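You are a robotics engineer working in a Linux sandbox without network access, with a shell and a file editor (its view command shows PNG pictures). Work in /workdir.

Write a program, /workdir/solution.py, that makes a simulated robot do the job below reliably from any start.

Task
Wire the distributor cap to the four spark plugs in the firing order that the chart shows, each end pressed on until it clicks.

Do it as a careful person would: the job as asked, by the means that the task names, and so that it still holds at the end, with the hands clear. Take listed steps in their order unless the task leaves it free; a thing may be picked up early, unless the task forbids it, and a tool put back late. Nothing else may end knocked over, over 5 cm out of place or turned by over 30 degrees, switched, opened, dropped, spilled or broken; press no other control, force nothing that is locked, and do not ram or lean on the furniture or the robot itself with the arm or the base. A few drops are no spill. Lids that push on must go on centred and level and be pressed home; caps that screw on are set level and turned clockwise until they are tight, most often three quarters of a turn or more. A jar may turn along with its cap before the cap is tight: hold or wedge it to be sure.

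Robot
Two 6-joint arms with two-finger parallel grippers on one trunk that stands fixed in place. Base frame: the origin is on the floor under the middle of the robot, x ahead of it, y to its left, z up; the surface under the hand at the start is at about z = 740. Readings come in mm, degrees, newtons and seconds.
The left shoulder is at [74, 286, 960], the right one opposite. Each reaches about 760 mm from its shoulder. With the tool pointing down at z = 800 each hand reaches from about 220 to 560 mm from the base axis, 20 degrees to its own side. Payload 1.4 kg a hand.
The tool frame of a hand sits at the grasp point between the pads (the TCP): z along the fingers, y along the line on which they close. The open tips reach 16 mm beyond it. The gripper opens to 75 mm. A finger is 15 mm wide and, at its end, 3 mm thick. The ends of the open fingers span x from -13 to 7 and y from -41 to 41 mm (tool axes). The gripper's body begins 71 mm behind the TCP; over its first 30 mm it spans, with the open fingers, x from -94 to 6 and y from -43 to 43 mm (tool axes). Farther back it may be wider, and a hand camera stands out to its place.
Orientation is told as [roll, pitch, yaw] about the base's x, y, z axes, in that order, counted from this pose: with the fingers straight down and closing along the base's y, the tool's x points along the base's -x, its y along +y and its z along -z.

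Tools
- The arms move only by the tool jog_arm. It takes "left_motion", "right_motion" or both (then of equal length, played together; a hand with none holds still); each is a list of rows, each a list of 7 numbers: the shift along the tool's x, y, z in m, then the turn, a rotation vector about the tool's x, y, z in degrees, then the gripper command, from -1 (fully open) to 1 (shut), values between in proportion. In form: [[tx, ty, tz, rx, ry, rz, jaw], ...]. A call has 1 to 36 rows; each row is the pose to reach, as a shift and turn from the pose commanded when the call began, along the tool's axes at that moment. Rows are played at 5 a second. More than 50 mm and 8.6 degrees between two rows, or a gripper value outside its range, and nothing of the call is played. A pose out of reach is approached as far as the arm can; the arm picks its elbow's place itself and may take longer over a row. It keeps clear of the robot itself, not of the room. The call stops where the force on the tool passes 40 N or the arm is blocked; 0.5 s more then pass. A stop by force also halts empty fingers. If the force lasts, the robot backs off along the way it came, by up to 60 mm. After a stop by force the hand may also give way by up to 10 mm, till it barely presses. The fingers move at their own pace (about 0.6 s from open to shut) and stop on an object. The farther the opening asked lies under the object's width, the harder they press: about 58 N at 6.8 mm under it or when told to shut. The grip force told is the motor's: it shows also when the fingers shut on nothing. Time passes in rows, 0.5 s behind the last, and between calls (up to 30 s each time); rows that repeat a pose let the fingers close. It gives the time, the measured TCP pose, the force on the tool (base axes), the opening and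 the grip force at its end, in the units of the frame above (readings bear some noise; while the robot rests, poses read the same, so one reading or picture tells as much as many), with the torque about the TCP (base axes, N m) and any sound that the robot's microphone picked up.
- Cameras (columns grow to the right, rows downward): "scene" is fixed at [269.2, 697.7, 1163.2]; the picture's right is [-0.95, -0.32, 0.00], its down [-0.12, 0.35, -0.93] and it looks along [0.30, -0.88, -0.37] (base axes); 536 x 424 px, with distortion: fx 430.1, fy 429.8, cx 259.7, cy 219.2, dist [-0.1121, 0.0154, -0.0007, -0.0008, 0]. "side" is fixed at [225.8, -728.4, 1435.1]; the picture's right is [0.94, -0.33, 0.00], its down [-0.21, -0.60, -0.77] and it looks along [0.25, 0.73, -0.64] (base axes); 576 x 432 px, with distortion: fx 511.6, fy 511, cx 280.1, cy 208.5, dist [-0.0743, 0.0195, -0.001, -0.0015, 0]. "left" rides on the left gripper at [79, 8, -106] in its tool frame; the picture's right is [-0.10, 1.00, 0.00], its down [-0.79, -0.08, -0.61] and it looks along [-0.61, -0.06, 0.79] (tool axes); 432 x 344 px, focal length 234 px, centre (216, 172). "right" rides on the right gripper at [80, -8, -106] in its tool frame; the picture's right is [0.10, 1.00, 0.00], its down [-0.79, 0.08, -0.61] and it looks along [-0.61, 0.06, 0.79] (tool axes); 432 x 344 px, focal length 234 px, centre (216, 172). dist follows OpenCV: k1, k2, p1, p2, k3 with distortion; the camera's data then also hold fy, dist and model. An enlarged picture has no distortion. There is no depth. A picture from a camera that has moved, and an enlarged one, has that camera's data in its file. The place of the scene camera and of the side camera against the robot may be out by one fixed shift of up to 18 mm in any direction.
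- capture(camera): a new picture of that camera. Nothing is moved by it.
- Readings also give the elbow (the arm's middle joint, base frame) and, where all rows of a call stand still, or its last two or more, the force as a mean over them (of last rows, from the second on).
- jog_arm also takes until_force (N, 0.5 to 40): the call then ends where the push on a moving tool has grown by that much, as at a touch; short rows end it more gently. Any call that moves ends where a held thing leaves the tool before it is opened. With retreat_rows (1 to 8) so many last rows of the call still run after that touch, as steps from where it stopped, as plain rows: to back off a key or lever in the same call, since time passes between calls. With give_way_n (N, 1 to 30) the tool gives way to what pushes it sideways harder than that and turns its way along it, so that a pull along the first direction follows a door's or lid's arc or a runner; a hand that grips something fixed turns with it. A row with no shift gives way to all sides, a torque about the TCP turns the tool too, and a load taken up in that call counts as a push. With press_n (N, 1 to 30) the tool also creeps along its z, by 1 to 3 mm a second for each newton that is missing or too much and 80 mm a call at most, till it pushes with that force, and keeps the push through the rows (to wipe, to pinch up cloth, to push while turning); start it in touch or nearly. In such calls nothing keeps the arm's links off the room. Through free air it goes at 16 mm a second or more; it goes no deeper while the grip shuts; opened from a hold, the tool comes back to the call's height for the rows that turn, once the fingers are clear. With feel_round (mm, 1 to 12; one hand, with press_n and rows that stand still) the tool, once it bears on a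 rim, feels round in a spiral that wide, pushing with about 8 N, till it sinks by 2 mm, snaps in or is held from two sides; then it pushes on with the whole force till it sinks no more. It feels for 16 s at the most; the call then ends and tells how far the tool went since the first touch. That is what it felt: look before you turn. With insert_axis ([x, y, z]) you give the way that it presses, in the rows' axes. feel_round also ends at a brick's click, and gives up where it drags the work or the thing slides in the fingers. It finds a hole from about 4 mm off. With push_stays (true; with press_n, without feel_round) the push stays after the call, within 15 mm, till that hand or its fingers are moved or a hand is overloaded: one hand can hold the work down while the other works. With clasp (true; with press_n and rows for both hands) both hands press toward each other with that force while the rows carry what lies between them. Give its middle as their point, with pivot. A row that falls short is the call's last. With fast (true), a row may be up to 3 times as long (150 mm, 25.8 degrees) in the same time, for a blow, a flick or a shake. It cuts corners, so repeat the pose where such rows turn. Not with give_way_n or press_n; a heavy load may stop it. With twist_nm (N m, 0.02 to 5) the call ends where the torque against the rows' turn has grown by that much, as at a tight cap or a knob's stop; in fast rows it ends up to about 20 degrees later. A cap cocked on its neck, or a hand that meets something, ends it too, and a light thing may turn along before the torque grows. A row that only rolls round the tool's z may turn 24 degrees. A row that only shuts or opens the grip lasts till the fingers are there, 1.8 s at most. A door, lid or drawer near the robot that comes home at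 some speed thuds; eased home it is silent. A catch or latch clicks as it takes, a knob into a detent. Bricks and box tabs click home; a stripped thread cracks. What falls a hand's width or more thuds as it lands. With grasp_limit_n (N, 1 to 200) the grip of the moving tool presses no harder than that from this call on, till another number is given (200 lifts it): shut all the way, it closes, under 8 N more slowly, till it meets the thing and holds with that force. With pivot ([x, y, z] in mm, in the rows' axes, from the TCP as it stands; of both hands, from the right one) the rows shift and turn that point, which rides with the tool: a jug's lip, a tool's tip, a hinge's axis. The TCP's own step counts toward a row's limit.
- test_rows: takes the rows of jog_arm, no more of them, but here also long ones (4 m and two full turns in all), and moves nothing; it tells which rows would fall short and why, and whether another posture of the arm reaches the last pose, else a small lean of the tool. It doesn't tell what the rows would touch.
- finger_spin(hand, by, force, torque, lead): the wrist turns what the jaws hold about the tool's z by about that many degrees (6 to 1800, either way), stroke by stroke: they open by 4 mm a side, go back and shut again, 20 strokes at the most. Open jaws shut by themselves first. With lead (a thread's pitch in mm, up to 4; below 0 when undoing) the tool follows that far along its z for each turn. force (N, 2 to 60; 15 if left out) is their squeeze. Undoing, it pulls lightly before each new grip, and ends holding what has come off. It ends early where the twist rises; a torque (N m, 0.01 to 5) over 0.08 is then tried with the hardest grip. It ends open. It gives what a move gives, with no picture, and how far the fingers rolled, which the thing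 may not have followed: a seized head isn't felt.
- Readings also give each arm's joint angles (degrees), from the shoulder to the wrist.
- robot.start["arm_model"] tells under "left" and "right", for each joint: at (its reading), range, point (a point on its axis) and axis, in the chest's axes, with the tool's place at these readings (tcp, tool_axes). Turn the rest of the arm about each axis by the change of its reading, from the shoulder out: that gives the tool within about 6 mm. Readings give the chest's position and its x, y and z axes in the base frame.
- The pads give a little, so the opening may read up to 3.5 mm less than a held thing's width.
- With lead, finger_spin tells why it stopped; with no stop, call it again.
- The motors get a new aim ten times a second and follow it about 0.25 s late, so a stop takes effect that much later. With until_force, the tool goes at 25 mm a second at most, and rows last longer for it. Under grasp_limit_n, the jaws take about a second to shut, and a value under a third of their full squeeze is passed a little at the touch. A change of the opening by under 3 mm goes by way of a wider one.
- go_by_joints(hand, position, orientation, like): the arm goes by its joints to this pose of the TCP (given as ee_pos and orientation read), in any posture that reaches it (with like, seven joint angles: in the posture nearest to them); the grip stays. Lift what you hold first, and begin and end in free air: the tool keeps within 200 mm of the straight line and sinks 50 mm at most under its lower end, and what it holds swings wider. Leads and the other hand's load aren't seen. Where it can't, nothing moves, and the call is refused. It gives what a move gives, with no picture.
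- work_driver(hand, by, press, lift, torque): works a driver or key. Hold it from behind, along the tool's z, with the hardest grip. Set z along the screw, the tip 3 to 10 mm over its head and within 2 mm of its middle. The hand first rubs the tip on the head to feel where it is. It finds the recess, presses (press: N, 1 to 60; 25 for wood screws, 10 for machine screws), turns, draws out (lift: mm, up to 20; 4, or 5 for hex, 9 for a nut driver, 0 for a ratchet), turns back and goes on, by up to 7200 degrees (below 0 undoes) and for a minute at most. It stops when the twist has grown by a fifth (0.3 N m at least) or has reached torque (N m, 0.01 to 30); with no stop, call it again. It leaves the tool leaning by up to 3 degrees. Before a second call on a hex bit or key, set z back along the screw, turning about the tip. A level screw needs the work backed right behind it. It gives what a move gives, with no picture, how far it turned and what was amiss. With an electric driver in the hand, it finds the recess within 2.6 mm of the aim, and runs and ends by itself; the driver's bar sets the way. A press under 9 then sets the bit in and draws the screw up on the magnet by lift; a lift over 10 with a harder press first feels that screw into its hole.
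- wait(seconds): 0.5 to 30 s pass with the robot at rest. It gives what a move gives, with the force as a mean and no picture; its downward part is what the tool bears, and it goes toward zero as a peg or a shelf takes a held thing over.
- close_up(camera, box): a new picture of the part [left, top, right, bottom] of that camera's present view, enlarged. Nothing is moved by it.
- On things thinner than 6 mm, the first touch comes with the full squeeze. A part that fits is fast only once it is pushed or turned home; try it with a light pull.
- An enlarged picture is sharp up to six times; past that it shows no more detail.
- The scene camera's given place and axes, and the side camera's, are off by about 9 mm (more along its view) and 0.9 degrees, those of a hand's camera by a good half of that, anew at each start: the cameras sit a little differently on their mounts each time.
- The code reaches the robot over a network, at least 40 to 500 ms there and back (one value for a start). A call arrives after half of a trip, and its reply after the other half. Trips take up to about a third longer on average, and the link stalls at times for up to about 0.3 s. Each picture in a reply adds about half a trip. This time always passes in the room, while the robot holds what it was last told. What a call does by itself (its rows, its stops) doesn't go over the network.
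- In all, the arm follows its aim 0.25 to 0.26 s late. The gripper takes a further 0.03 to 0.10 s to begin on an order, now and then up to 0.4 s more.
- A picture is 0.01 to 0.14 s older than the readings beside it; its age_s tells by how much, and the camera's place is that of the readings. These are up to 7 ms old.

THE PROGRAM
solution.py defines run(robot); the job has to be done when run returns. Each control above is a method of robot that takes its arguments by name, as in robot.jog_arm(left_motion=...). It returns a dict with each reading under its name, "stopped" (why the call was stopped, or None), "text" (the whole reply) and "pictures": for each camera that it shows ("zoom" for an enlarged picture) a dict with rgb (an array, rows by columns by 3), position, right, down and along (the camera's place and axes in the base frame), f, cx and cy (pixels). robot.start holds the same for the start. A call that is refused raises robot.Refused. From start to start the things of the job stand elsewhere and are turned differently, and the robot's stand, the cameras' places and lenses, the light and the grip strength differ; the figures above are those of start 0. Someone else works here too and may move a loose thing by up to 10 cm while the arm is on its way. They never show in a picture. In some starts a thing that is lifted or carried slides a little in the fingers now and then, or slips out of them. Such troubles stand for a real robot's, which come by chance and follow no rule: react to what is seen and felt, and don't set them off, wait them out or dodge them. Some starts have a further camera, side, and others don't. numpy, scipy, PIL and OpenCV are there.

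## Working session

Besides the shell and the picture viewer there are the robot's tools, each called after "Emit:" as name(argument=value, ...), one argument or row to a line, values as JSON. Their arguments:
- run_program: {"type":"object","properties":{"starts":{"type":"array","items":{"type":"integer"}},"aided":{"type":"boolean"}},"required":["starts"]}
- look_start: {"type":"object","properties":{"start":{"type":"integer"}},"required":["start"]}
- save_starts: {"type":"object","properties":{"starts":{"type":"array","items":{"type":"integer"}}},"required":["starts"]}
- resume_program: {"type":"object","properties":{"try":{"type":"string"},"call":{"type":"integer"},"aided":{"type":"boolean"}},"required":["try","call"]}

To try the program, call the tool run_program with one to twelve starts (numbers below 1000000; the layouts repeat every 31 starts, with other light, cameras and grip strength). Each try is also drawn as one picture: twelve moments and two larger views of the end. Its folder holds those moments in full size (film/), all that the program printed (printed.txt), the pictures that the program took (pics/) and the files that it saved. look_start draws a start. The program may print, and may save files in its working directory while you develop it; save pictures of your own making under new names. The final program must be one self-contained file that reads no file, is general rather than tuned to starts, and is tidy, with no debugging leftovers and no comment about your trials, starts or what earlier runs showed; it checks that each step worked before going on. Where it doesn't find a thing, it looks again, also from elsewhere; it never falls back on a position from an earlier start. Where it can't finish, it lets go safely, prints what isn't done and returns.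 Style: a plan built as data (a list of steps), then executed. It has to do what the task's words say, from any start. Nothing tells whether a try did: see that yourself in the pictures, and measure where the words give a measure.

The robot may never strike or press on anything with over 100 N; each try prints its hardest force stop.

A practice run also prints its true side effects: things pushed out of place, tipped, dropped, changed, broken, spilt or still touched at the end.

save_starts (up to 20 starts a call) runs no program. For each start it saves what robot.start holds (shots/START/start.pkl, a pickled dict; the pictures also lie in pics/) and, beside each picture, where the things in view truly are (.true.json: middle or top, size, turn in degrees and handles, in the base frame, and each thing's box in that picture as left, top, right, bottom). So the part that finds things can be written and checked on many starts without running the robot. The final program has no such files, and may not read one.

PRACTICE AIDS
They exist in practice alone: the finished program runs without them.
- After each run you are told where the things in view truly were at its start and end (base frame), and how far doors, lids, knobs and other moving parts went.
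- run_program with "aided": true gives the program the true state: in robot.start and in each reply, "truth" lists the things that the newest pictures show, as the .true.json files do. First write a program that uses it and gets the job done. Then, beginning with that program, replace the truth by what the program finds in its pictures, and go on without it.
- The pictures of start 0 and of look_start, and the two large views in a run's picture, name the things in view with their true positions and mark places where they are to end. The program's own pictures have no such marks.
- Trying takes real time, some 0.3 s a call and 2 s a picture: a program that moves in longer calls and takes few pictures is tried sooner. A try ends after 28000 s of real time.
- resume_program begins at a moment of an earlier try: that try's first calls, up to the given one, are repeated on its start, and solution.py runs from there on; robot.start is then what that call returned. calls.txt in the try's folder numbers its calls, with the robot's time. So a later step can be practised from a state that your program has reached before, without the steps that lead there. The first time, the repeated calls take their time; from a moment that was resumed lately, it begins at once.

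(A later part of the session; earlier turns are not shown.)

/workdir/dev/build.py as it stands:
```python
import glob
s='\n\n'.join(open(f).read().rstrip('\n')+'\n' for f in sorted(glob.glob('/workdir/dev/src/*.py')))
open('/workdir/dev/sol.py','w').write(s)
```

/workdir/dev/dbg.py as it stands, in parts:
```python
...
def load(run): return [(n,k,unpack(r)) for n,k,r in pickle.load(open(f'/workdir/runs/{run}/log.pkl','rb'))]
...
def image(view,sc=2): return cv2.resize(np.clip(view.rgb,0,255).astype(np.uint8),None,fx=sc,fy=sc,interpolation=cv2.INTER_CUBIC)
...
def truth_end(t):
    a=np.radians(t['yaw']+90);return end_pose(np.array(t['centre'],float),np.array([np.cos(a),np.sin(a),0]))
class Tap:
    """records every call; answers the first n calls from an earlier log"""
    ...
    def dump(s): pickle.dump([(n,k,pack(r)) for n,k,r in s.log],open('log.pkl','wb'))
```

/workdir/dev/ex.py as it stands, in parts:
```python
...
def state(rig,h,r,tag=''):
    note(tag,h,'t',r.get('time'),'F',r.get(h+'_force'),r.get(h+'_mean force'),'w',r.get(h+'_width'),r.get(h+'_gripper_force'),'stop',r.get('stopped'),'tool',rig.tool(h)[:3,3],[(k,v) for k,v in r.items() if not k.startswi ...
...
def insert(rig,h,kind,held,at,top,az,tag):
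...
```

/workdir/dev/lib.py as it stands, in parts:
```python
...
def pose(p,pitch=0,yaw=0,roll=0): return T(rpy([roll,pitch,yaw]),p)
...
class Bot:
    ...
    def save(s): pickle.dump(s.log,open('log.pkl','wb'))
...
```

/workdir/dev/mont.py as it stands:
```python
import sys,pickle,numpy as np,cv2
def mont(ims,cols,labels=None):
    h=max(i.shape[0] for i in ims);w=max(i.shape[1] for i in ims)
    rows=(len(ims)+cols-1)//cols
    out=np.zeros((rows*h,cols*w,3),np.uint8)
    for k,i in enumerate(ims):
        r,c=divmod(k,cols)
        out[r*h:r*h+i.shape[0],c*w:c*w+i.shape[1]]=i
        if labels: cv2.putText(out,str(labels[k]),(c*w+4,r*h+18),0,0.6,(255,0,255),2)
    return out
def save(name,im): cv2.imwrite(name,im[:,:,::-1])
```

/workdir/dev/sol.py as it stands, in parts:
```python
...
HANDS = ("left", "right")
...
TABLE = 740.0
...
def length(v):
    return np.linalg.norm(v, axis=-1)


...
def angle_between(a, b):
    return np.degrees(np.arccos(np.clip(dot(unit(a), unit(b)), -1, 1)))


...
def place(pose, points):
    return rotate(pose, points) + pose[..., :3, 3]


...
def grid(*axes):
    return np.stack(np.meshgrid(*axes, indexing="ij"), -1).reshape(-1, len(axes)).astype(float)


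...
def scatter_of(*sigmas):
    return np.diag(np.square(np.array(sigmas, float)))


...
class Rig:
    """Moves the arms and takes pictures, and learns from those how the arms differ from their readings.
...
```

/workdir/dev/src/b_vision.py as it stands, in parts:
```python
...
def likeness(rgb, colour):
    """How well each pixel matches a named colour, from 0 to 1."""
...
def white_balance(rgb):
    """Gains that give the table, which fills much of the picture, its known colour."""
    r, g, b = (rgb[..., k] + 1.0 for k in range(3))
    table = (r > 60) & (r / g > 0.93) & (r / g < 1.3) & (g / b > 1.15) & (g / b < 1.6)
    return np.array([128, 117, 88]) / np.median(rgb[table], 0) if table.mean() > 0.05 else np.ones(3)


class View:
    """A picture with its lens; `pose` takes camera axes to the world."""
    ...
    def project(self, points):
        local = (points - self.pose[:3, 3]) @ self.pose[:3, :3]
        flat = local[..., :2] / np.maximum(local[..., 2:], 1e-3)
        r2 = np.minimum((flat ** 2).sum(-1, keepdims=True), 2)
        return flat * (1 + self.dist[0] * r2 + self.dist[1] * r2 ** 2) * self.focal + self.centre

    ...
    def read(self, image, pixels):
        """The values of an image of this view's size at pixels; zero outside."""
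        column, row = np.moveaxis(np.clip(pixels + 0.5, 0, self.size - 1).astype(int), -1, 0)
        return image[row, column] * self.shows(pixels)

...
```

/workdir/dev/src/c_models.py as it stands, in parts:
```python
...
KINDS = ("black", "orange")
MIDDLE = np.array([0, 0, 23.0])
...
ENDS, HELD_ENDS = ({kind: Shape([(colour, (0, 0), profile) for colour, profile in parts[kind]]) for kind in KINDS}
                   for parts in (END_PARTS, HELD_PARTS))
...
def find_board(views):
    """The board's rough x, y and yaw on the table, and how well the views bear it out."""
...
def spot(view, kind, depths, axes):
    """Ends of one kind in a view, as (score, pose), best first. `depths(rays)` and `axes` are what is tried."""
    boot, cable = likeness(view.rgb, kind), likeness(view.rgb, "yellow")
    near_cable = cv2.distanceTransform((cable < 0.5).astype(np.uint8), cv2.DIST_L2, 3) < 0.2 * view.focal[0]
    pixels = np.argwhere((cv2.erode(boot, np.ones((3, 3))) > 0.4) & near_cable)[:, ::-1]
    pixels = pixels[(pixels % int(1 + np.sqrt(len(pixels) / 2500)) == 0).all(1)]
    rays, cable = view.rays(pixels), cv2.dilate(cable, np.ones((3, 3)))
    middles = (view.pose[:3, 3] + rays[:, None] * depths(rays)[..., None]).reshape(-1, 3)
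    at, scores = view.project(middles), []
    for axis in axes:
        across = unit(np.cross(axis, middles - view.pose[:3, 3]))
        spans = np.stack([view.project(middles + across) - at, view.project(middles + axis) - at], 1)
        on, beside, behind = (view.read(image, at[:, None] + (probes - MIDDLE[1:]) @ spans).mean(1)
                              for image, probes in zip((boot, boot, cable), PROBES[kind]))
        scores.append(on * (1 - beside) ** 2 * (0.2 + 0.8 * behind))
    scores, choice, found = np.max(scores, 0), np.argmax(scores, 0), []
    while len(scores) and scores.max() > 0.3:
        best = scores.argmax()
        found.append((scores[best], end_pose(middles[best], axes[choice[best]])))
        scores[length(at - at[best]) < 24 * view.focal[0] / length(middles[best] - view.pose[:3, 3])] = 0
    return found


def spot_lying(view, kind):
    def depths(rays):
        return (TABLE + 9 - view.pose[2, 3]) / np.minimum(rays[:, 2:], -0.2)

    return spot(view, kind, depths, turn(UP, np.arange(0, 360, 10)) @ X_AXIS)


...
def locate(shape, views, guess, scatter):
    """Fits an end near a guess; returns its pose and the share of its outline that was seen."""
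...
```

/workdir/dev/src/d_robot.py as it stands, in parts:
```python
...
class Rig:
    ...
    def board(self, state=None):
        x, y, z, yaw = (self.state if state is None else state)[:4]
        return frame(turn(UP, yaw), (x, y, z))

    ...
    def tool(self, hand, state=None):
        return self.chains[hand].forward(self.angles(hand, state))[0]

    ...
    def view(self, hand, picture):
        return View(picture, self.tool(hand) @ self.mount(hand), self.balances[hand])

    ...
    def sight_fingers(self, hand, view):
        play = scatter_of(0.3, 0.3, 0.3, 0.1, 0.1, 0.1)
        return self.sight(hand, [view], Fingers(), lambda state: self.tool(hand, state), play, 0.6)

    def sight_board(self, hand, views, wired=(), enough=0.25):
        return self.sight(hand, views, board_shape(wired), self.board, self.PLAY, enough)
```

```bash
cd /workdir; cat dev/src/d_robot.py; cat dev/dbg.py
```

```text
# ---------------------------------------------------------------- the robot

JOINTS = [0, 1, 3, 4, 5, 6]
STIFFNESS = np.array([80, 80, 80, 11, 10, 10.0])    # N m per radian
OPENING = 75.0


class Chain:
    """The joints of one arm: a swivel, three parallel hinges and a wrist of two joints."""

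    def __init__(self, model, chest):
        self.home = np.array(model["at"])[JOINTS]
        self.limits = np.array(model["range"])[JOINTS]
        self.points = np.array(model["point"])[JOINTS] + chest
        self.axes = unit(np.array(model["axis"])[JOINTS])
        self.tool = frame(squared_up(model["tool_axes"]), np.add(model["tcp"], chest))
        self.wrist = self.points[5] + self.axes[5] * dot(self.axes[5], self.points[4] - self.points[5])
        self.crook = angle_about(self.axes[2], *np.diff(self.points[1:4], axis=0))
        self.limits[2, 0] = self.home[2] - self.crook + 15

    def joint(self, k, change):
        rotation = turn(self.axes[k], change)
        return frame(rotation, self.points[k] - rotation @ self.points[k])

    def forward(self, angles):
        """The tool's pose, and a point and the direction of each joint's axis."""
        pose, points, axes = np.eye(4), [], []
        for k in range(6):
            pose = pose @ self.joint(k, angles[..., k] - self.home[k])
            points.append(place(pose, self.points[k]))
            axes.append(rotate(pose, self.axes[k]))
        return pose @ self.tool, np.stack(points, -2), np.stack(axes, -2)

    def solve(self, goal):
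        """The joint angles that reach `goal`, limits aside; the arm is stretched where it is too far."""
        (base, shoulder, elbow, hinge), (swivel, across, _, _, tilt, roll) = self.points[:4], self.axes
        motion = goal @ inverse(self.tool)
        first = angle_about(swivel, self.wrist - base, place(motion, self.wrist) - base)
        motion = self.joint(0, -first) @ motion
        new_roll = rotate(motion, roll)
        new_tilt = unit(np.cross(across, new_roll)) * np.sign(tilt @ np.cross(across, roll))
        total = angle_about(across, tilt, new_tilt)
        fifth = angle_about(new_tilt, across, new_roll) - angle_about(tilt, across, roll)
        reach = place(motion, self.wrist) + turn(across, total) @ (hinge - self.wrist) - shoulder
        upper, lower = elbow - shoulder, hinge - elbow
        cosine = (dot(reach, reach) - upper @ upper - lower @ lower) / (2 * length(upper) * length(lower))
        third = np.degrees(np.arccos(np.clip(cosine, -1, 1))) - self.crook
        second = angle_about(across, upper + turn(across, third) @ lower, reach)
        sixth = angle_about(new_roll, new_tilt, rotate(motion, tilt))
        return (self.home + np.stack([first, second, third, total - second - third, fifth, sixth], -1) + 180) % 360 - 180

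    def loads(self, angles):
        """The torque of the arm's weight on each joint, in N m."""
        tool, points, axes = self.forward(angles)
        elbow, hinge, wrist = (points[..., k, :] for k in (2, 3, 4))
        masses = [(elbow, 1.2, 2), ((elbow + hinge) / 2, 0.5, 3), (hinge, 0.4, 3), (wrist, 0.4, 4),
                  (place(tool, (-40, 0, -110)), 0.9, 6)]
        return sum(0.00981 * mass * dot(axes, np.cross(UP, centre[..., None, :] - points)) * (np.arange(6) < carriers)
                   for centre, mass, carriers in masses)

    def give(self, angles, push):
        """By how much the joints must be aimed past `angles` for the tool to press down with `push`."""
        tool, points, axes = self.forward(angles)
        levers = np.cross(axes, tool[..., None, :3, 3] - points)[..., 2] / 1000
        return -np.degrees(levers * np.asarray(push)[..., None] / STIFFNESS)


class Rig:
    """Moves the arms and takes pictures, and learns from those how the arms differ from their readings.

    `state` holds the board's x, y, z and yaw, then for each arm the errors of its joints' readings,
    the joints' give under load and the step from the told to the true place of its camera.
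    """

    ARM_DOUBT = [2.6] * 6 + [0.01, 0.2, 0.2, 0.5, 0.5, 0.5] + [4.5, 3, 5, 0.6, 0.6, 0.6]
    PLAY = scatter_of(1.3, 1.3, 1.3, 0.4, 0.4, 0.4)

    def __init__(self, robot):
        self.robot, self.reading = robot, robot.start
        chest, pictures = np.array(robot.start["chest position"]), robot.start["pictures"]
        self.chains = {h: Chain(robot.start["arm_model"][h], chest) for h in HANDS}
        self.mounts = {h: inverse(self.told(h)) @ View(pictures[h]).pose for h in HANDS}
        self.balances = {h: white_balance(pictures[h]["rgb"]) for h in HANDS}
        self.openings = dict.fromkeys(HANDS, OPENING)
        self.aims = {}
        self.own = {"left": slice(4, 22), "right": slice(22, 40)}
        self.state = np.zeros(40)
        self.doubt = scatter_of(15, 15, 1.5, 2, *self.ARM_DOUBT * 2)
        for hand in HANDS:
            self.state[self.own[hand]][9:12] = 0.4

    def call(self, name, **arguments):
        try:
            reply = getattr(self.robot, name)(**arguments)
        except self.robot.Refused as refusal:
            raise Trouble(f"{name} was refused: {refusal}")
        if "left_ee_pos" in reply:
            self.reading = reply
        return reply

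    def told(self, hand):
        roll, pitch, yaw = self.reading[hand + "_orientation"]
        return tool_pose(self.reading[hand + "_ee_pos"], pitch, yaw, roll)

    def width(self, hand):
        return self.reading[hand + "_width"]

    def board(self, state=None):
        x, y, z, yaw = (self.state if state is None else state)[:4]
        return frame(turn(UP, yaw), (x, y, z))

    def mount(self, hand, state=None):
        return self.mounts[hand] @ nudge((self.state if state is None else state)[self.own[hand]][12:])

    def bend(self, hand, angles, state=None):
        """By how much the true joint angles exceed those read."""
        own = (self.state if state is None else state)[self.own[hand]]
        return own[:6] + own[6:12] * self.chains[hand].loads(angles)

    def angles(self, hand, state=None):
        """The true joint angles, as far as known."""
        read = self.chains[hand].solve(self.told(hand))
        return read + self.bend(hand, read, state)

    def tool(self, hand, state=None):
        return self.chains[hand].forward(self.angles(hand, state))[0]

    def room(self, hand, angles):
        """Degrees left from true joint angles to the nearest limit."""
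        read, (low, high) = angles - self.state[self.own[hand]][:6], self.chains[hand].limits.T
        return np.minimum(read - low, high - read).min(-1)

    def play(self, paths, pushes=0.0, touching=False):
        """Takes the tools through true poses, one a row, pressing down with `pushes`.

        After a move that ends `touching` something, the next one starts from where this one aimed.
        """
        motions, aims = {}, {}
        for hand, path in paths.items():
            chain = self.chains[hand]
            true = chain.solve(path)
            read = true - self.bend(hand, true - self.bend(hand, true))
            commands = chain.forward(read + chain.give(true, pushes))[0]
            steps = [step_of(step) for step in inverse(self.aims.pop(hand, self.told(hand))) @ commands]
            jaw = 1 - 2 * self.openings[hand] / OPENING
            motions[hand + "_motion"] = [[*(step[:3] / 1000).tolist(), *step[3:].tolist(), jaw] for step in steps]
            aims[hand] = commands[-1]
        reply = self.call("jog_arm", **motions)
        if reply["stopped"] and not touching:
            raise Trouble(reply["stopped"])
        if touching and not reply["stopped"]:
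            self.aims.update(aims)
        return reply

    def follow(self, ways, pace=36.0, touching=False):
        """Takes the tools along ways, at `pace` mm a row. `way(shares)` gives true poses for shares from 0 to 1."""
        shares = np.linspace(0, 1, 41)
        strides = [[max(length(step[:3]), 5 * length(step[3:])) for step in map(step_of, inverse(p[:-1]) @ p[1:])]
                   for p in (way(shares) for way in ways.values())]
        gone = np.r_[0, np.cumsum(np.max(strides, 0) + 1e-6)]
        marks = np.interp(np.linspace(0, gone[-1], int(gone[-1] / pace) + 2)[1:], gone, shares)
        for part in np.array_split(marks, len(marks) // 35 + 1):
            self.play({hand: way(np.r_[part, part[-1]]) for hand, way in ways.items()}, touching=touching)

    def move(self, goals, pace=30.0, within=None, touching=False):
        """Moves the tools straight to true poses; with `within`, corrects until they are that near."""
        def straight(start, goal):
            step = step_of(inverse(start) @ goal)
            return lambda shares: start @ frame(turn(step[3:], shares), shares[:, None] * step[:3])

        for _ in range(3):
            self.follow({hand: straight(self.tool(hand), goal) for hand, goal in goals.items()}, pace, touching)
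            if within is None or all(length((self.tool(h) - goal)[:3, 3]) < within for h, goal in goals.items()):
                break

    def set_jaws(self, openings):
        self.openings.update(openings)
        self.play({hand: np.array([self.tool(hand)] * 2) for hand in openings})

    def view(self, hand, picture):
        return View(picture, self.tool(hand) @ self.mount(hand), self.balances[hand])

    def look(self, hand):
        return self.view(hand, self.call("capture", camera=hand)["pictures"][hand])

    def zoom(self, hand, point, times):
        """An enlarged view round a point."""
        whole = self.view(hand, self.robot.start["pictures"][hand])
        half = whole.size / (2 * times)
        centre = np.clip(whole.project(point), half, whole.size - half)
        box = np.r_[centre - half, centre + half].round().astype(int).tolist()
        return self.view(hand, self.call("close_up", camera=hand, box=box)["pictures"]["zoom"])

    def sight(self, hand, views, shape, pose_at, play, enough):
        """Finds a known shape in a hand's views and learns from it; returns its pose as that hand sees it."""
        def seen_at(state):
            return inverse(self.tool(hand, state) @ self.mount(hand, state)) @ pose_at(state)

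        expected = seen_at(self.state)
        slopes = np.zeros((6, len(self.state)))
        for k in np.r_[:4, self.own[hand]]:
            slopes[:, k] = step_of(seen_at(self.state + 0.01 * np.eye(len(self.state))[k]) @ inverse(expected)) / 0.01
        scatter = slopes @ self.doubt @ slopes.T + play
        moved = stepping(views[0].pose @ expected, views[0].pose)
        blur = np.clip(np.sqrt(np.diag(scatter)[3:].max()) * 5, 5, 20)
        step = search(shape, moved, views[:1], scatter, np.r_[np.geomspace(blur, 2, int(4 + blur / 3)), 2])
        step, left, support = fit(shape, moved, views[:1], scatter, (4, 3, 2), step)
        if len(views) > 1:
            step, left, support = fit(shape, moved, views, scatter, (6, 4, 3, 2, 2), step)
        if support < enough or step @ np.linalg.solve(scatter, step) > 40:
            return None
        gain = self.doubt @ slopes.T @ np.linalg.inv(scatter)
        self.state = self.state + gain @ step
        self.doubt = self.doubt - gain @ (scatter - left) @ gain.T
        for view in views:
            view.pose = self.tool(hand) @ self.mount(hand)
        return views[0].pose @ nudge(step) @ expected

    def sight_fingers(self, hand, view):
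        play = scatter_of(0.3, 0.3, 0.3, 0.1, 0.1, 0.1)
        return self.sight(hand, [view], Fingers(), lambda state: self.tool(hand, state), play, 0.6)

    def sight_board(self, hand, views, wired=(), enough=0.25):
        return self.sight(hand, views, board_shape(wired), self.board, self.PLAY, enough)
import sys,pickle,time,copy;sys.path.insert(0,'/workdir/dev')
from sol import *
import sol
from mont import mont,save
np.set_printoptions(suppress=True,precision=1,linewidth=200)
def pack(r):
    r=dict(r)
    if r.get('pictures'): r['pictures']={k:{**p,'rgb':cv2.imencode('.png',p['rgb'])[1]} for k,p in r['pictures'].items()}
    return r
def unpack(r):
    r=dict(r)
    if r.get('pictures'): r['pictures']={k:{**p,'rgb':p['rgb'] if p['rgb'].ndim==3 else cv2.imdecode(p['rgb'],1)} for k,p in r['pictures'].items()}
    return r
def load(run): return [(n,k,unpack(r)) for n,k,r in pickle.load(open(f'/workdir/runs/{run}/log.pkl','rb'))]
_f=None
def note(*a):
    global _f
    if _f is None:_f=open('notes.txt','w')
    print(*a,file=_f,flush=True)
def image(view,sc=2): return cv2.resize(np.clip(view.rgb,0,255).astype(np.uint8),None,fx=sc,fy=sc,interpolation=cv2.INTER_CUBIC)
def overlay(im,view,shape,pose,sc=2,reach=3):
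    p,n,k=shape.outline(view,pose)
    if len(p):
        w=place(pose,p);o,wt=match_edges(view,w,n,k,reach)
        for u,a,b in zip(view.project(w),o,wt):
            cv2.circle(im,tuple(int(round(x*4)) for x in (u+.5)*sc-.5),4,(0,255,0) if b>.5 and abs(a)<1.2 else (255,0,255),-1,shift=2)
    return im
def draw(view,shape,pose,sc=2): return overlay(image(view,sc),view,shape,pose,sc)
def truth_end(t):
    a=np.radians(t['yaw']+90);return end_pose(np.array(t['centre'],float),np.array([np.cos(a),np.sin(a),0]))
class Tap:
    """records every call; answers the first n calls from an earlier log"""
    def __init__(s,robot,run=None,n=0):
        s.old=load(run)[:n+1] if run else [('start',{},robot.start)]
        s._r=robot;s.start=s.old[0][2];s.Refused=getattr(robot,'Refused',KeyError);s.log=[s.old[0]]
    def __getattr__(s,name):
        def g(**kw):
            k=len(s.log)
            if k<len(s.old):
                assert s.old[k][0]==name,(k,name,s.old[k][0])
                r=s.old[k][2]
            else:
                if s._r is None: raise StopIteration
                r=getattr(s._r,name)(**kw)
            s.log.append((name,kw,r));return r
        return g
    def dump(s): pickle.dump([(n,k,pack(r)) for n,k,r in s.log],open('log.pkl','wb'))
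```

```bash
cd /workdir; cat dev/ex.py; echo ------; cat dev/exp014.py; echo -----; cat dev/t14.py; echo ----; cat dev/t15.py; cat dev/n.sh dev/mont.py dev/show.py
```

```text
from dbg import *
def truth_end(t):
    a=np.radians(t['yaw']+90);d=np.array([np.cos(a),np.sin(a),0])
    return frame(swing(UP,d),np.array(t['centre'])-23.5*d)
def tr(r,near=None):
    o=[]
    for t in r.get('truth',[]):
        if 'end' in t['name'] and t['centre'][2]>765:o.append((t['name'][:3],t['centre'],t['yaw'],t['tilt']))
    return o
def setup(robot):
    rig=Rig(robot);P=robot.start['pictures']
    b,sc=find_board([View(P[c]) for c in('scene','side') if c in P]);rig.state[:4]=[b[0],b[1],TABLE,b[2]]
    for h in HANDS: rig.sight_fingers(h,View(P[h],rig.tool(h)@rig.mount(h)))
    return rig
def lookboard(rig,h,tag=''):
    v=rig.look(h);ok=rig.sight_board(h,[v]);l=rig.last
    note('board',tag,h,ok,round(l['support'],2),round(l['odds']),l['step']);return v
def calib(rig):
    rig.move({h:tool_pose((290,SIDE[h]*300,1010)) for h in HANDS})
    for h in ('right','left'):
        s=SIDE[h];c=rig.board()[:3,3]
        for p,pi,ya in (((-210,s*130,230),-10,-s*15),((-170,s*110,190),-5,-s*45),((-170,s*70,200),-45,-s*35)):
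            G=tool_pose(c+p,pi,ya)
            if not rig.reaches(h,G):note('skip',h,p);continue
            rig.move({h:G});lookboard(rig,h)
        rig.move({h:tool_pose((290,s*300,1010))})
    note(rig.state[:4],rig.state[4:22],rig.state[22:])
def locate(kind,views,guess,sig,blurs=(10,7,5,4,3,2,2)):
    moved=stepping(guess,guess@shift((0,0,23)));S=scatter_of(*sig)
    st=search(ENDS[kind],moved,views[:1],S,blurs)
    st,left,su=fit(ENDS[kind],moved,views[:1],S,(4,3,2),st)
    if len(views)>1:st,left,su=fit(ENDS[kind],moved,views,S,(8,6,4,3,2,2),st)
    note('locate',kind,round(su,2),st,np.sqrt(np.diag(left)))
    return moved(st),su
def state(rig,h,r,tag=''):
    note(tag,h,'t',r.get('time'),'F',r.get(h+'_force'),r.get(h+'_mean force'),'w',r.get(h+'_width'),r.get(h+'_gripper_force'),'stop',r.get('stopped'),'tool',rig.tool(h)[:3,3],[(k,v) for k,v in r.items() if not k.startswith(('left_','right_','chest')) and k not in('text','time','pictures','truth','stopped')])
def pick(rig,h,kind,E,pitch):
    c=place(E,(0,0,23.5));yaw=np.degrees(np.arctan2(E[1,2],E[0,2]))
    rig.openings[h]=50
    rig.move({h:tool_pose(c+[0,0,130],10,yaw)})
    G=tool_pose([c[0],c[1],rig.state[2]+14],pitch,yaw)
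    rig.move({h:shift((0,0,35))@G},within=2)
    v=rig.look(h);z=rig.zoom(h,v,c,2.5)
    E,su=locate(kind,[v,z],E,(6,6,6,4,4,.01))
    save(f'pick_{h}.png',mont([draw(x,ENDS[kind],E) for x in (v,z)],2))
    c=place(E,(0,0,23.5));yaw=np.degrees(np.arctan2(E[1,2],E[0,2]));note('end',c,yaw)
    G=tool_pose(c+[0,0,5.5],pitch,yaw)
    rig.move({h:shift((0,0,10))@G},within=1.5)
    state(rig,h,rig.move({h:G},pace=8),'down');note(step_of(inverse(G)@rig.tool(h)))
    state(rig,h,rig.set_jaws(h,0),'shut')
    held=inverse(rig.tool(h))@E
    state(rig,h,rig.move({h:shift((0,0,200))@G},pace=20),'up')
    return held
def grasp(slant,height,spin=0):
    c,s=np.cos(np.radians(slant)),np.sin(np.radians(slant))
    return frame(turn(spin*UP)@np.array([[-c,0,s],[0,1,0],[-s,0,-c]]),(0,0,height))
HANG=np.array([[1,2,-40,-25,12,0],[18,30,-40,-35,14,6],[38,54,-40,-65,20,14],[64,65,-43,-115,28,25],[91,70,-53,-167,36,42]])
def hanging(E):
    tilt=angle_between(E[:3,2],UP);az=np.degrees(np.arctan2(E[1,2],E[0,2]))
    a,b,c,t,y=[np.interp(tilt,HANG[:,0],HANG[:,k]) for k in range(1,6)]
    return frame(turn((az+y)*UP)@turn(t*Y_AXIS),place(E,(0,0,23.5))+turn(az*UP)@[a,b,c])@shift((0,0,-23))
def best_grasp(E,az,slant,height):
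    G=[E@grasp(slant,height,s) for s in range(0,360,2)]
    want=np.array([np.cos(np.radians(az)),np.sin(np.radians(az))])
    return max(G,key=lambda g:unit(g[:2,2])@want)
def take(rig,h,kind,E,az,tag):
    rig.openings[h]=55
    G=best_grasp(E,az,64,21);note('take posture',rig.posture(h,G),rig.posture(h,G@shift((0,0,-90))))
    rig.move({h:G@shift((0,0,-170))});rig.move({h:G@shift((0,0,-90))})
    v=rig.look(h);note(tr(rig.robot.log[-1][2]))
    E,su=locate(kind,[v],E,(15,15,15,8,8,.01),(16,12,10,7,5,4,3,2,2));ims=[draw(v,ENDS[kind],E,1)]
    note('seen',place(E,(0,0,23)),E[:3,2].round(2).tolist())
    G=best_grasp(E,az,64,21);rig.move({h:G@shift((0,0,-45))},pace=20)
    v=rig.look(h);note(tr(rig.robot.log[-1][2]));z=rig.zoom(h,v,place(E,(0,0,23)),2.5)
    E,su=locate(kind,[v,z],E,(6,6,6,6,6,.01));ims+=[draw(x,ENDS[kind],E,1) for x in(v,z)]
    note('seen',place(E,(0,0,23)),E[:3,2].round(2).tolist())
    G=best_grasp(E,az,64,21);rig.move({h:G},pace=15,within=2)
    v=rig.look(h);z=rig.zoom(h,v,place(E,(0,0,23)),2.5)
    E,su=locate(kind,[v,z],E,(4,4,4,4,4,.01));ims+=[draw(x,ENDS[kind],E,1) for x in(v,z)]
    held=inverse(rig.tool(h))@E;note('before shut',held[:3,3],held[:3,2].round(2).tolist())
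    state(rig,h,rig.set_jaws(h,0),'shut')
    v=rig.look(h);z=rig.zoom(h,v,place(E,(0,0,23)),2.5);ims+=[draw(z,ENDS[kind],E,1)]
    save(f'take{tag}.png',mont(ims,3))
    return flat(held)
def flat(held):
    a=unit(held[:3,2]*[1,0,1]);c=place(held,(0,0,23))*[1,0,1]
    return frame(np.array([np.cross(Y_AXIS,a),Y_AXIS,a]).T,c-23*a)
HELD={'orange':Shape([('orange',(0,0),[(0,8.8),(9,8.8)]),('orange',(0,0),[(33,8.36),(46,4.75)]),('plain',(0,0),[(9,8.8),(33,8.8)]),('plain',(0,0),[(46,3.5),(56,3.5)])]),
      'black':Shape([('brass',(0,0),[(0,2.4),(2,3.75),(12.75,3.75)]),('black',(0,0),[(12.75,8.5),(14,8.5)]),('plain',(0,0),[(14,8.5),(34.3,8.5),(39,7.15)]),('black',(0,0),[(39,7.15),(47,4.85)]),('plain',(0,0),[(47,3.5),(56,3.5)])])}
def over(rig,held,at,top,az,gap):
    B=rig.board();E=frame(turn(az*UP),place(B,(*at,top+gap)))
    G=E@inverse(held)
    if G[:2,2]@E[:2,0]<0:G=E@frame(turn(180*UP))@inverse(held)
    return G
def align(rig,h,kind,held,at,top,az,gap,tag):
    v=rig.look(h);T=rig.tool(h);tip=place(T@held,(0,0,0))
    z=rig.zoom(h,v,tip+[0,0,12],2.2)
    ok=rig.sight_board(h,[v,z],enough=.3);l=rig.last;note('board',ok,round(l['support'],2),round(l['odds']),l['step'],np.sqrt(np.diag(l['left'])))
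    Tt=v.pose@inverse(rig.mount(h));E=Tt@held
    moved=stepping(E,E@shift((0,0,20)));S=scatter_of(1.5,1,3,1,3,.01)
    st=search(HELD[kind],moved,[z],S,(14,10,7,5,4,3,2));st,left,su=fit(HELD[kind],moved,[z],S,(5,4,3,2,2),st)
    E=moved(st);held=inverse(Tt)@E;note('held',round(su,2),st,np.sqrt(np.diag(left)),held[:3,3],held[:3,2].round(2).tolist())
    save(f'align{tag}.png',mont([overlay(draw(x,BOARD,rig.board()),x,HELD[kind],E) for x in(v,z)],2))
    note('miss',place(inverse(rig.board()),E[:3,3])-[*at,top],'tilt',E[:3,2].round(3).tolist())
    return held,T@inverse(Tt)
STIFF=np.array([80,80,80,11,10,10.])
class Pusher:
    """commands true poses plus the give under a force, relative to the pose aimed at last"""
    def __init__(s,rig,h):
        s.rig,s.h=rig,h;s.ch=rig.chains[h];s.q=rig.angles(h)
        s.err=inverse(s.ch.forward(s.q)[0])@rig.told(h);s.aim=rig.told(h)
    def cmd(s,goal,force):
        q=s.rig.posture(s.h,goal,s.q);M,P,A=s.ch.forward(q)
        q=q+np.degrees(np.cross(A,M[:3,3]-P)@force/1000/STIFF);s.qc=q
        return s.ch.forward(q)[0]@s.err
    def play(s,seq,**kw):
        C=[s.cmd(g,np.asarray(f,float)) for g,f in seq];jaw=1-2*s.rig.openings[s.h]/75
        r=s.rig.call('jog_arm',**{s.h+'_motion':[[*(step_of(inverse(s.aim)@c)*([.001]*3+[1]*3)).tolist(),jaw] for c in C]},**kw)
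        s.aim=s.rig.told(s.h) if r['stopped'] else C[-1]
        q=s.rig.angles(s.h);M,P,A=s.ch.forward(q);F=np.array(r.get(s.h+'_mean force',r[s.h+'_force']));T=np.array(r[s.h+'_torque'])
        note('      lag',s.qc-q,'tau',(-(np.cross(A,M[:3,3]-P)@F/1000+A@T)).round(2).tolist())
        return r
def insert(rig,h,kind,held,at,top,az,tag):
    A=lambda gap:over(rig,held,at,top,az,gap)
    rig.move({h:A(14)},pace=15)
    held,D=align(rig,h,kind,held,at,top,az,14,tag+'1')
    rig.move({h:D@A(5)},pace=6)
    held,D=align(rig,h,kind,held,at,top,az,4,tag+'2')
    def tip():
        p=place(inverse(D@rig.board()),place(rig.tool(h)@held,(0,0,0)))-[*at,top];note('   tip',p);return p
    P=Pusher(rig,h)
    r=P.play([(D@A(g),-f*UP) for g,f in((3,0),(2,0),(1,0),(0,.5),(-2,1),(-4,2),(-5,3),(-5,4),(-5,4),(-5,4))]);state(rig,h,r,'enter');d=-tip()[2];f0=4
    for f in (7,11,15,19):
        if d<2:break
        G=D@A(-d-2)
        r=P.play([(G,-x*UP) for x in((f0+f)/2,f,f,f)]);state(rig,h,r,f'press {f}');d=-tip()[2];f0=f
        if 'heard' in r or r['stopped']:break
    if not r['stopped']:r=P.play([(D@A(-d+.25*f0),-x*UP) for x in np.r_[np.linspace(f0,0,7),0,0]]);state(rig,h,r,'relax');tip()
    align(rig,h,kind,held,at,top,az,0,tag+'3')
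------
import sys; sys.path.insert(0,'/workdir/dev')
from ex import *
import exp013
def run(robot):
    robot=Replay(robot,'013_start0',110)
    try: main(robot)
    finally: robot.dump()
def main(robot):
    rig=exp013.main(robot);note('here',len(robot.log))
    rig.move({'left':shift((0,60,30))@rig.tool('left'),'right':shift((0,-80,20))@rig.tool('right')})
    rig.move({h:tool_pose((290,SIDE[h]*300,1000)) for h in HANDS})
    T=[t for t in robot.start['truth'] if t['name'].startswith('black') and t['centre'][1]==-205][0]
    H={'right':flat(pick(rig,'right','black',truth_end(T),28))}
    rig.move({'right':tool_pose((340,-250,1080),-55,20)},pace=30)
    rig.move({'right':tool_pose((350,40,1080),-55,80)},pace=30)
    rig.move({'right':tool_pose((350,70,1030),-35,85)},pace=30)
    rig.move({'left':tool_pose((360,330,1000),-70,-70)})
    E=hanging(rig.tool('right')@H['right']);note('expected',place(E,(0,0,23)))
    H['left']=take(rig,'left','orange',E,-72,'b')
    job={'right':('black',TOWERS[1],TOWER_TOP,68),'left':('orange',PLUGS[1],PLUG_TOP,-25)}
    def at(h,gap):return over(rig,H[h],*job[h][1:],gap)
    rig.call('capture',camera='side')
    rig.move({'right':shift((0,0,50))@rig.tool('right'),'left':shift((0,30,50))@rig.tool('left')},pace=25)
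    rig.move({'left':at('left',200),'right':at('right',190)},pace=25)
    rig.call('capture',camera='side');rig.call('capture',camera='scene')
    rig.move({'left':at('left',50),'right':at('right',50)},pace=25)
    for h in ('right','left'):insert(rig,h,job[h][0],H[h],*job[h][1:],h)
    for h in HANDS:
        rig.set_jaws(h,34);rig.move({h:rig.tool(h)@shift((0,0,-50))},pace=20)
    rig.move({h:shift((0,0,40))@rig.tool(h)@shift((0,0,-60)) for h in HANDS})
    for c in ('side','scene','left','right'):rig.call('capture',camera=c)
-----
from t13 import *
d=pickle.load(open('/workdir/shots/0/start.pkl','rb'))
CH={h:Chain(d['arm_model'][h],np.array(d['chest position'])) for h in HANDS}
TOWERS = {1: (-23.0, -23.0), 3: (-23.0, 23.0), 4: (23.0, 23.0), 2: (23.0, -23.0)}
PLUGS = {1: (-135.2, 78.0), 2: (-135.2, 26.0), 3: (-135.2, -26.0), 4: (-135.2, -78.0)}
FINGER=np.array([(-3,8),(-13,-8),(1,-8),(-24,-26),(-11,-26),(1,-26),(-36,-44),(-17,-44),(1,-44),(-55,-60),(-27,-60),(0,-60)],float)
def hand_balls(h,w):
    f=[(x,s*(w/2+3-z/8),z,8) for x,z in FINGER for s in(1,-1)]
    b=[(x,y,-86,16) for x in(-78,-44,-10) for y in(-28,0,28)]+[(-44,0,-125,36),(-44,0,-166,42),(79,8*SIDE[h],-106,18),(40,0,-112,12)]
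    return np.array(f+b,float)
def balls(h,q,w):
    T,P,A=CH[h].forward(q);b=hand_balls(h,w)
    c=place(T[...,None,:,:],b[:,:3]);s=np.linspace(0,1,5)[:,None]
    arm=P[...,3:4,:]+s*(P[...,2:3,:]-P[...,3:4,:])
    return np.concatenate([c,arm],-2),np.r_[b[:,3],[42]*5]
def boxes(wired):
    B=[((-175,-125,0),(115,125,6)),((-171,-106,0),(-120,106,25)),((-145,-88,0),(-125,88,80)),((-43,-43,0),(43,43,131)),((0,-101,0),(107,0,150)),((125,-160,0),(400,230,280)),((-400,-900,0),(400,-385,145))]
    for k in wired:
        p=np.array([TOWERS[k],PLUGS[k]]);B.append(((*(p.min(0)-12),0),(*(p.max(0)+12),265)))
    return np.array(B,float)
def clear(c,r,B,origin):
    p=(c-origin)[...,None,:]
    return (length(np.maximum(np.maximum(B[:,0]-p,p-B[:,1]),0)).min(-1)-r).min(-1)
def apart(c1,r1,c2,r2): return (length(c1[...,:,None,:]-c2[...,None,:,:])-r1[:,None]-r2).min((-1,-2))
HANG=np.array([[1,2,-40,-25,12,0],[18,30,-40,-35,14,6],[38,54,-40,-65,20,14],[64,65,-43,-115,28,25],[91,70,-53,-167,36,42]])
def grasp(slant,height): 
    c,s=np.cos(np.radians(slant)),np.sin(np.radians(slant));return frame(np.array([[-c,0,s],[0,1,0],[-s,0,-c]]),(0,0,height))
def score(h,kind,wired,origin,slant,C,az):
    X,Y,Z,tilt,yaw=C.T;m=1 if kind=='black' else -1
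    G=tool_pose(np.c_[X,Y,Z]+origin,tilt-slant,yaw);q=CH[h].solve(G);rh=CH[h].room(q);q=np.nan_to_num(q)
    a,b,c,t,y=[np.interp(tilt,HANG[:,0],HANG[:,k]) for k in range(1,6)]
    cen=G[:,:3,3]+(turn(UP,yaw)@np.c_[a,m*b,c][...,None])[...,0]
    ax=(turn(UP,yaw+m*y)@turn(Y_AXIS,t))[...,2]
    c1,r1=balls(h,q,16);oh=clear(c1,r1,boxes(wired),origin)
    o=OTHER[h];out=[]
    for A in az:
        want=np.array([np.cos(np.radians(A)),np.sin(np.radians(A)),0]);x=unit(want-ax*dot(ax,want)[:,None])
        E=frame(np.stack([x,np.cross(ax,x),ax],-1),cen-23*ax);T=E@grasp(64,21)
        rs=[];hs=[];os=[]
        for back in(0,90):
            q2=CH[o].solve(T@shift((0,0,-back)));rs.append(CH[o].room(q2));c2,r2=balls(o,np.nan_to_num(q2),55)
            hs.append(apart(c1,r1,c2,r2));os.append(clear(c2,r2,boxes(wired),origin))
        out.append(np.c_[rh,np.min(rs,0),np.min(hs,0),np.minimum(oh,np.min(os,0))])
    out=np.array(out);s=(out/[12,12,25,25]).min(-1);k=s.argmax(0);i=np.arange(len(k))
    return s[k,i],np.array(az)[k],out[k,i]
if __name__=='__main__':
  for h,kind,wired in (('left','black',[1,3]),('left','orange',[1,3,4]),('right','black',[]),('right','black',[1,3,4]),('right','orange',[1,3])):
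    C=grid([-190,-140,-90],[0,100,170,240,310],[250,300,350],[15,30,45,60],np.arange(-90,91,15))
    for origin in ((505,-117,740),):
        s,az,o=score(h,kind,wired,np.array(origin),62,C,range(-90,91,15));C=C[s>0.5]
    S=[];R=[]
    for origin,sl in (((445,-55,740),62),((565,-55,740),62),((445,-180,740),62),((565,-180,740),62),((505,-117,740),75)):
        s,az,o=score(h,kind,wired,np.array(origin),sl,C,range(-90,91,15));S.append(s);R.append(np.c_[az,o])
    S=np.array(S);R=np.array(R);w=S.min(0);print(h,kind,wired,len(C))
    for i in np.argsort(-w)[:7]:print('  ',C[i],w[i].round(2),'az',R[:,i,0],'worst',R[:,i,1:].min(0).round())
----
import sys;sys.path.insert(0,'/workdir/dev')
from dbg import *
of=sol.fit;last={}
def f(*a,**k):
    r=of(*a,**k);last['s']=r[2];return r
sol.fit=f
ims=[]
for s in map(int,sys.argv[1:]):
    L=load(f'015_start{s}');rob=Tap(None,f'015_start{s}',0);rig=Rig(rob);P=rob.start['pictures']
    b,sc=find_board([View(P[c],balance=white_balance(P[c]['rgb'])) for c in('scene','side') if c in P]);rig.state[:4]=[b[0],b[1],TABLE,b[2]]
    out=[]
    for h in HANDS: rig.sight_fingers(h,rig.view(h,P[h]));out.append(round(last['s'],2))
    caps=[]
    for n,k,r in L:
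        if 'left_ee_pos' in r: rig.reading=r
        if n=='capture':caps.append((k['camera'],r,rig.reading))
    t=time.time()
    for h,r,rd in caps[:-4]:
        rig.reading=rd;v=rig.view(h,r['pictures'][h]);rig.sight_board(h,[v]);out.append(round(last['s'],2))
    print(s,b,round(sc,2),[rig.balances[h].round(2).tolist() for h in HANDS],[float(o) for o in out],round(time.time()-t,1))
    for h,r,rd in caps[-4:]:
        rig.reading=rd;v=rig.view(h,r['pictures'][h]);im=image(v,1);o=[];t=time.time()
        for kind in KINDS:
            T=[truth_end(t) for t in rob.start['truth'] if t['name'].startswith(kind)]
            for sc,E in spot_lying(v,kind):
                d=[length(place(E,MIDDLE)-place(x,MIDDLE)) for x in T];i=np.argmin(d)
                o.append(f'{kind[0]}{sc:.2f}/{d[i]:.0f}/{angle_between(E[:3,2],T[i][:3,2]):.0f}')
                a,c=v.project(place(E,[(0,0,0),(0,0,46)])).astype(int);cv2.arrowedLine(im,tuple(a),tuple(c),(0,255,0) if d[i]<15 else (255,0,255),1)
        print('    ',h[0],' '.join(o),round(time.time()-t,1));ims.append(im[:280])
save(f'/workdir/view/s{sys.argv[1]}.png',mont(ims,4))
#!/bin/bash
# n.sh RUN FROMPATTERN
sed -n "/$2/,\$p" /workdir/runs/$1*/notes.txt | sed 's/("[a-z]* joints allow[^]]*\])//' | cut -c1-${3:-400}
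import sys,pickle,numpy as np,cv2
def mont(ims,cols,labels=None):
    h=max(i.shape[0] for i in ims);w=max(i.shape[1] for i in ims)
    rows=(len(ims)+cols-1)//cols
    out=np.zeros((rows*h,cols*w,3),np.uint8)
    for k,i in enumerate(ims):
        r,c=divmod(k,cols)
        out[r*h:r*h+i.shape[0],c*w:c*w+i.shape[1]]=i
        if labels: cv2.putText(out,str(labels[k]),(c*w+4,r*h+18),0,0.6,(255,0,255),2)
    return out
def save(name,im): cv2.imwrite(name,im[:,:,::-1])
import sys,glob;sys.path.insert(0,'/workdir/dev')
from mont import *
import os
# show.py run cols scale [call numbers or a-b]
run=sorted(glob.glob(f'/workdir/runs/{sys.argv[1]}*'))[-1];cols=int(sys.argv[2]);sc=float(sys.argv[3])
fs=sorted(glob.glob(run+'/pics/*.png'))
sel=set()
for a in sys.argv[4:]:
    if '-' in a: x,y=a.split('-');sel|=set(range(int(x),int(y)+1))
    else: sel.add(int(a))
if sel: fs=[f for f in fs if int(os.path.basename(f).split('_')[0]) in sel]
ims=[cv2.imread(f)[:,:,::-1] for f in fs]
ims=[cv2.resize(i,(int(432*sc),int(i.shape[0]*432*sc/i.shape[1])),interpolation=cv2.INTER_AREA if 432*sc<=i.shape[1] else cv2.INTER_CUBIC) for i in ims]
save('/workdir/view/a.png',mont(ims,cols,[os.path.basename(f)[:-4] for f in fs]))
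```

View /workdir/start0/pics/000_scene.png

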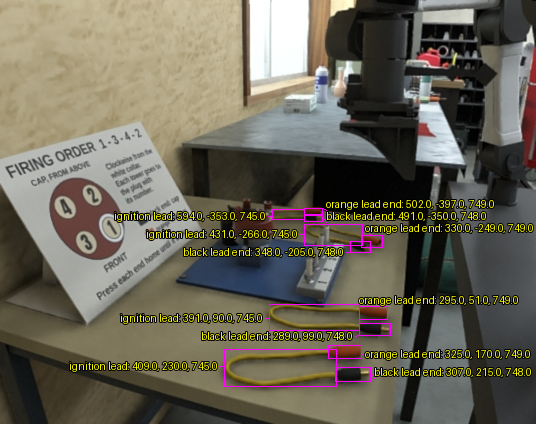

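View /workdir/start0/pics/000_side.png

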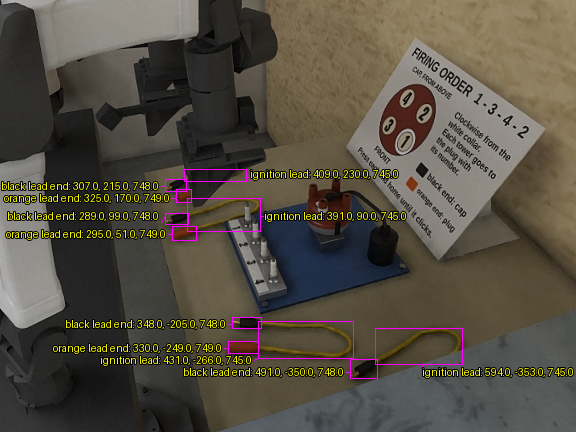

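```bash
cd /workdir; export OMP_NUM_THREADS=1; python3 - <<'E'
import re
s=open('dev/src/c_models.py').read()
s=s.replace('''    boot, cable = likeness(view.rgb, kind), likeness(view.rgb, "yellow")
''','''    boot, cable = likeness(view.rgb, kind), likeness(view.rgb, "yellow")
''')
s=s.replace('''        scores.append(on * (1 - beside) ** 2 * (0.2 + 0.8 * behind))''','''        scores.append(on ** 2 * (1 - beside) ** 2 * (0.2 + 0.8 * behind))''')
s=s.replace("scores.max() > 0.3:","scores.max() > 0.4:")
s=s.replace('''        scores[length(at - at[best]) < 24 * view.focal[0] / length(middles[best] - view.pose[:3, 3])] = 0
''','''        for spot_at in view.project(place(found[-1][1], grid((0,), (0,), (8, 23, 38)))):
            scores[length(at - spot_at) < 15 * view.focal[0] / length(middles[best] - view.pose[:3, 3])] = 0
''')
open('dev/src/c_models.py','w').write(s)
E
python3 dev/build.py
cat > dev/t16.py <<'E'
import sys;sys.path.insert(0,'/workdir/dev')
from dbg import *
import os
if not os.path.exists('/workdir/dev/surv.pkl'):
    D=[]
    for s in (7,8,12,14,15,16,19,20,24,25,26,27):
        L=load(f'015_start{s}');rob=Tap(None,f'015_start{s}',0);rig=Rig(rob);P=rob.start['pictures']
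        b,sc=find_board([View(P[c],balance=white_balance(P[c]['rgb'])) for c in('scene','side') if c in P]);rig.state[:4]=[b[0],b[1],TABLE,b[2]]
        for h in HANDS: rig.sight_fingers(h,rig.view(h,P[h]))
        caps=[]
        for n,k,r in L:
            if 'left_ee_pos' in r: rig.reading=r
            if n=='capture':caps.append((k['camera'],r,rig.reading))
        for h,r,rd in caps[:-4]:
            rig.reading=rd;rig.sight_board(h,[rig.view(h,r['pictures'][h])])
        for h,r,rd in caps[-4:]:
            rig.reading=rd;v=rig.view(h,r['pictures'][h]);D.append((s,h,v.__dict__,rob.start['truth'],rig.board(),rig.tool(h)))
    pickle.dump(D,open('/workdir/dev/surv.pkl','wb'))
D=pickle.load(open('/workdir/dev/surv.pkl','rb'));ims=[];good=[];lab=[]
for s,h,d,truth,B,T in D:
    v=View.__new__(View);v.__dict__=d
    for kind in KINDS:
        TT=[truth_end(t) for t in truth if t['name'].startswith(kind)]
        for sc,E in spot_lying(v,kind):
            dd=[length(place(E,MIDDLE)-place(x,MIDDLE)) for x in TT];i=np.argmin(dd)
            ok=dd[i]<32 and angle_between(E[:3,2],TT[i][:3,2])<30
            E2,su=locate(ENDS[kind],[v],E,scatter_of(4,4,4,6,6,.01))
            if ok: good.append((kind[0],round(float(sc),2),round(float(su),2)));
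            if not ok or sc<0.6:
                im=image(v,2);a,c=((v.project(place(E,[(0,0,0),(0,0,46)]))+.5)*2).astype(int);cv2.arrowedLine(im,tuple(a),tuple(c),(0,255,0) if ok else (255,0,255),1)
                m=(a+c)//2;im=cv2.copyMakeBorder(im,100,100,100,100,0);ims.append(im[m[1]:m[1]+200,m[0]:m[0]+200]);lab.append(f'{s}{h[0]} {kind[0]} {sc:.2f} {su:.2f}')
for k in 'bo':
    g=np.array([x[1:] for x in good if x[0]==k]);print(k,len(g),np.percentile(g,[0,5,10,25,50],axis=0).T.round(2).tolist())
print(len(ims));save('/workdir/view/a.png',mont(ims[:42],7,lab))
E
time python3 dev/t16.py
```

```text
b 91 [[0.41, 0.58, 0.69, 0.92, 0.99], [0.1, 0.42, 0.55, 0.74, 0.81]]
o 92 [[0.42, 0.57, 0.86, 1.0, 1.0], [0.15, 0.32, 0.48, 0.73, 0.8]]
35
real	0m32.035s
user	0m31.274s
sys	0m0.937s
```

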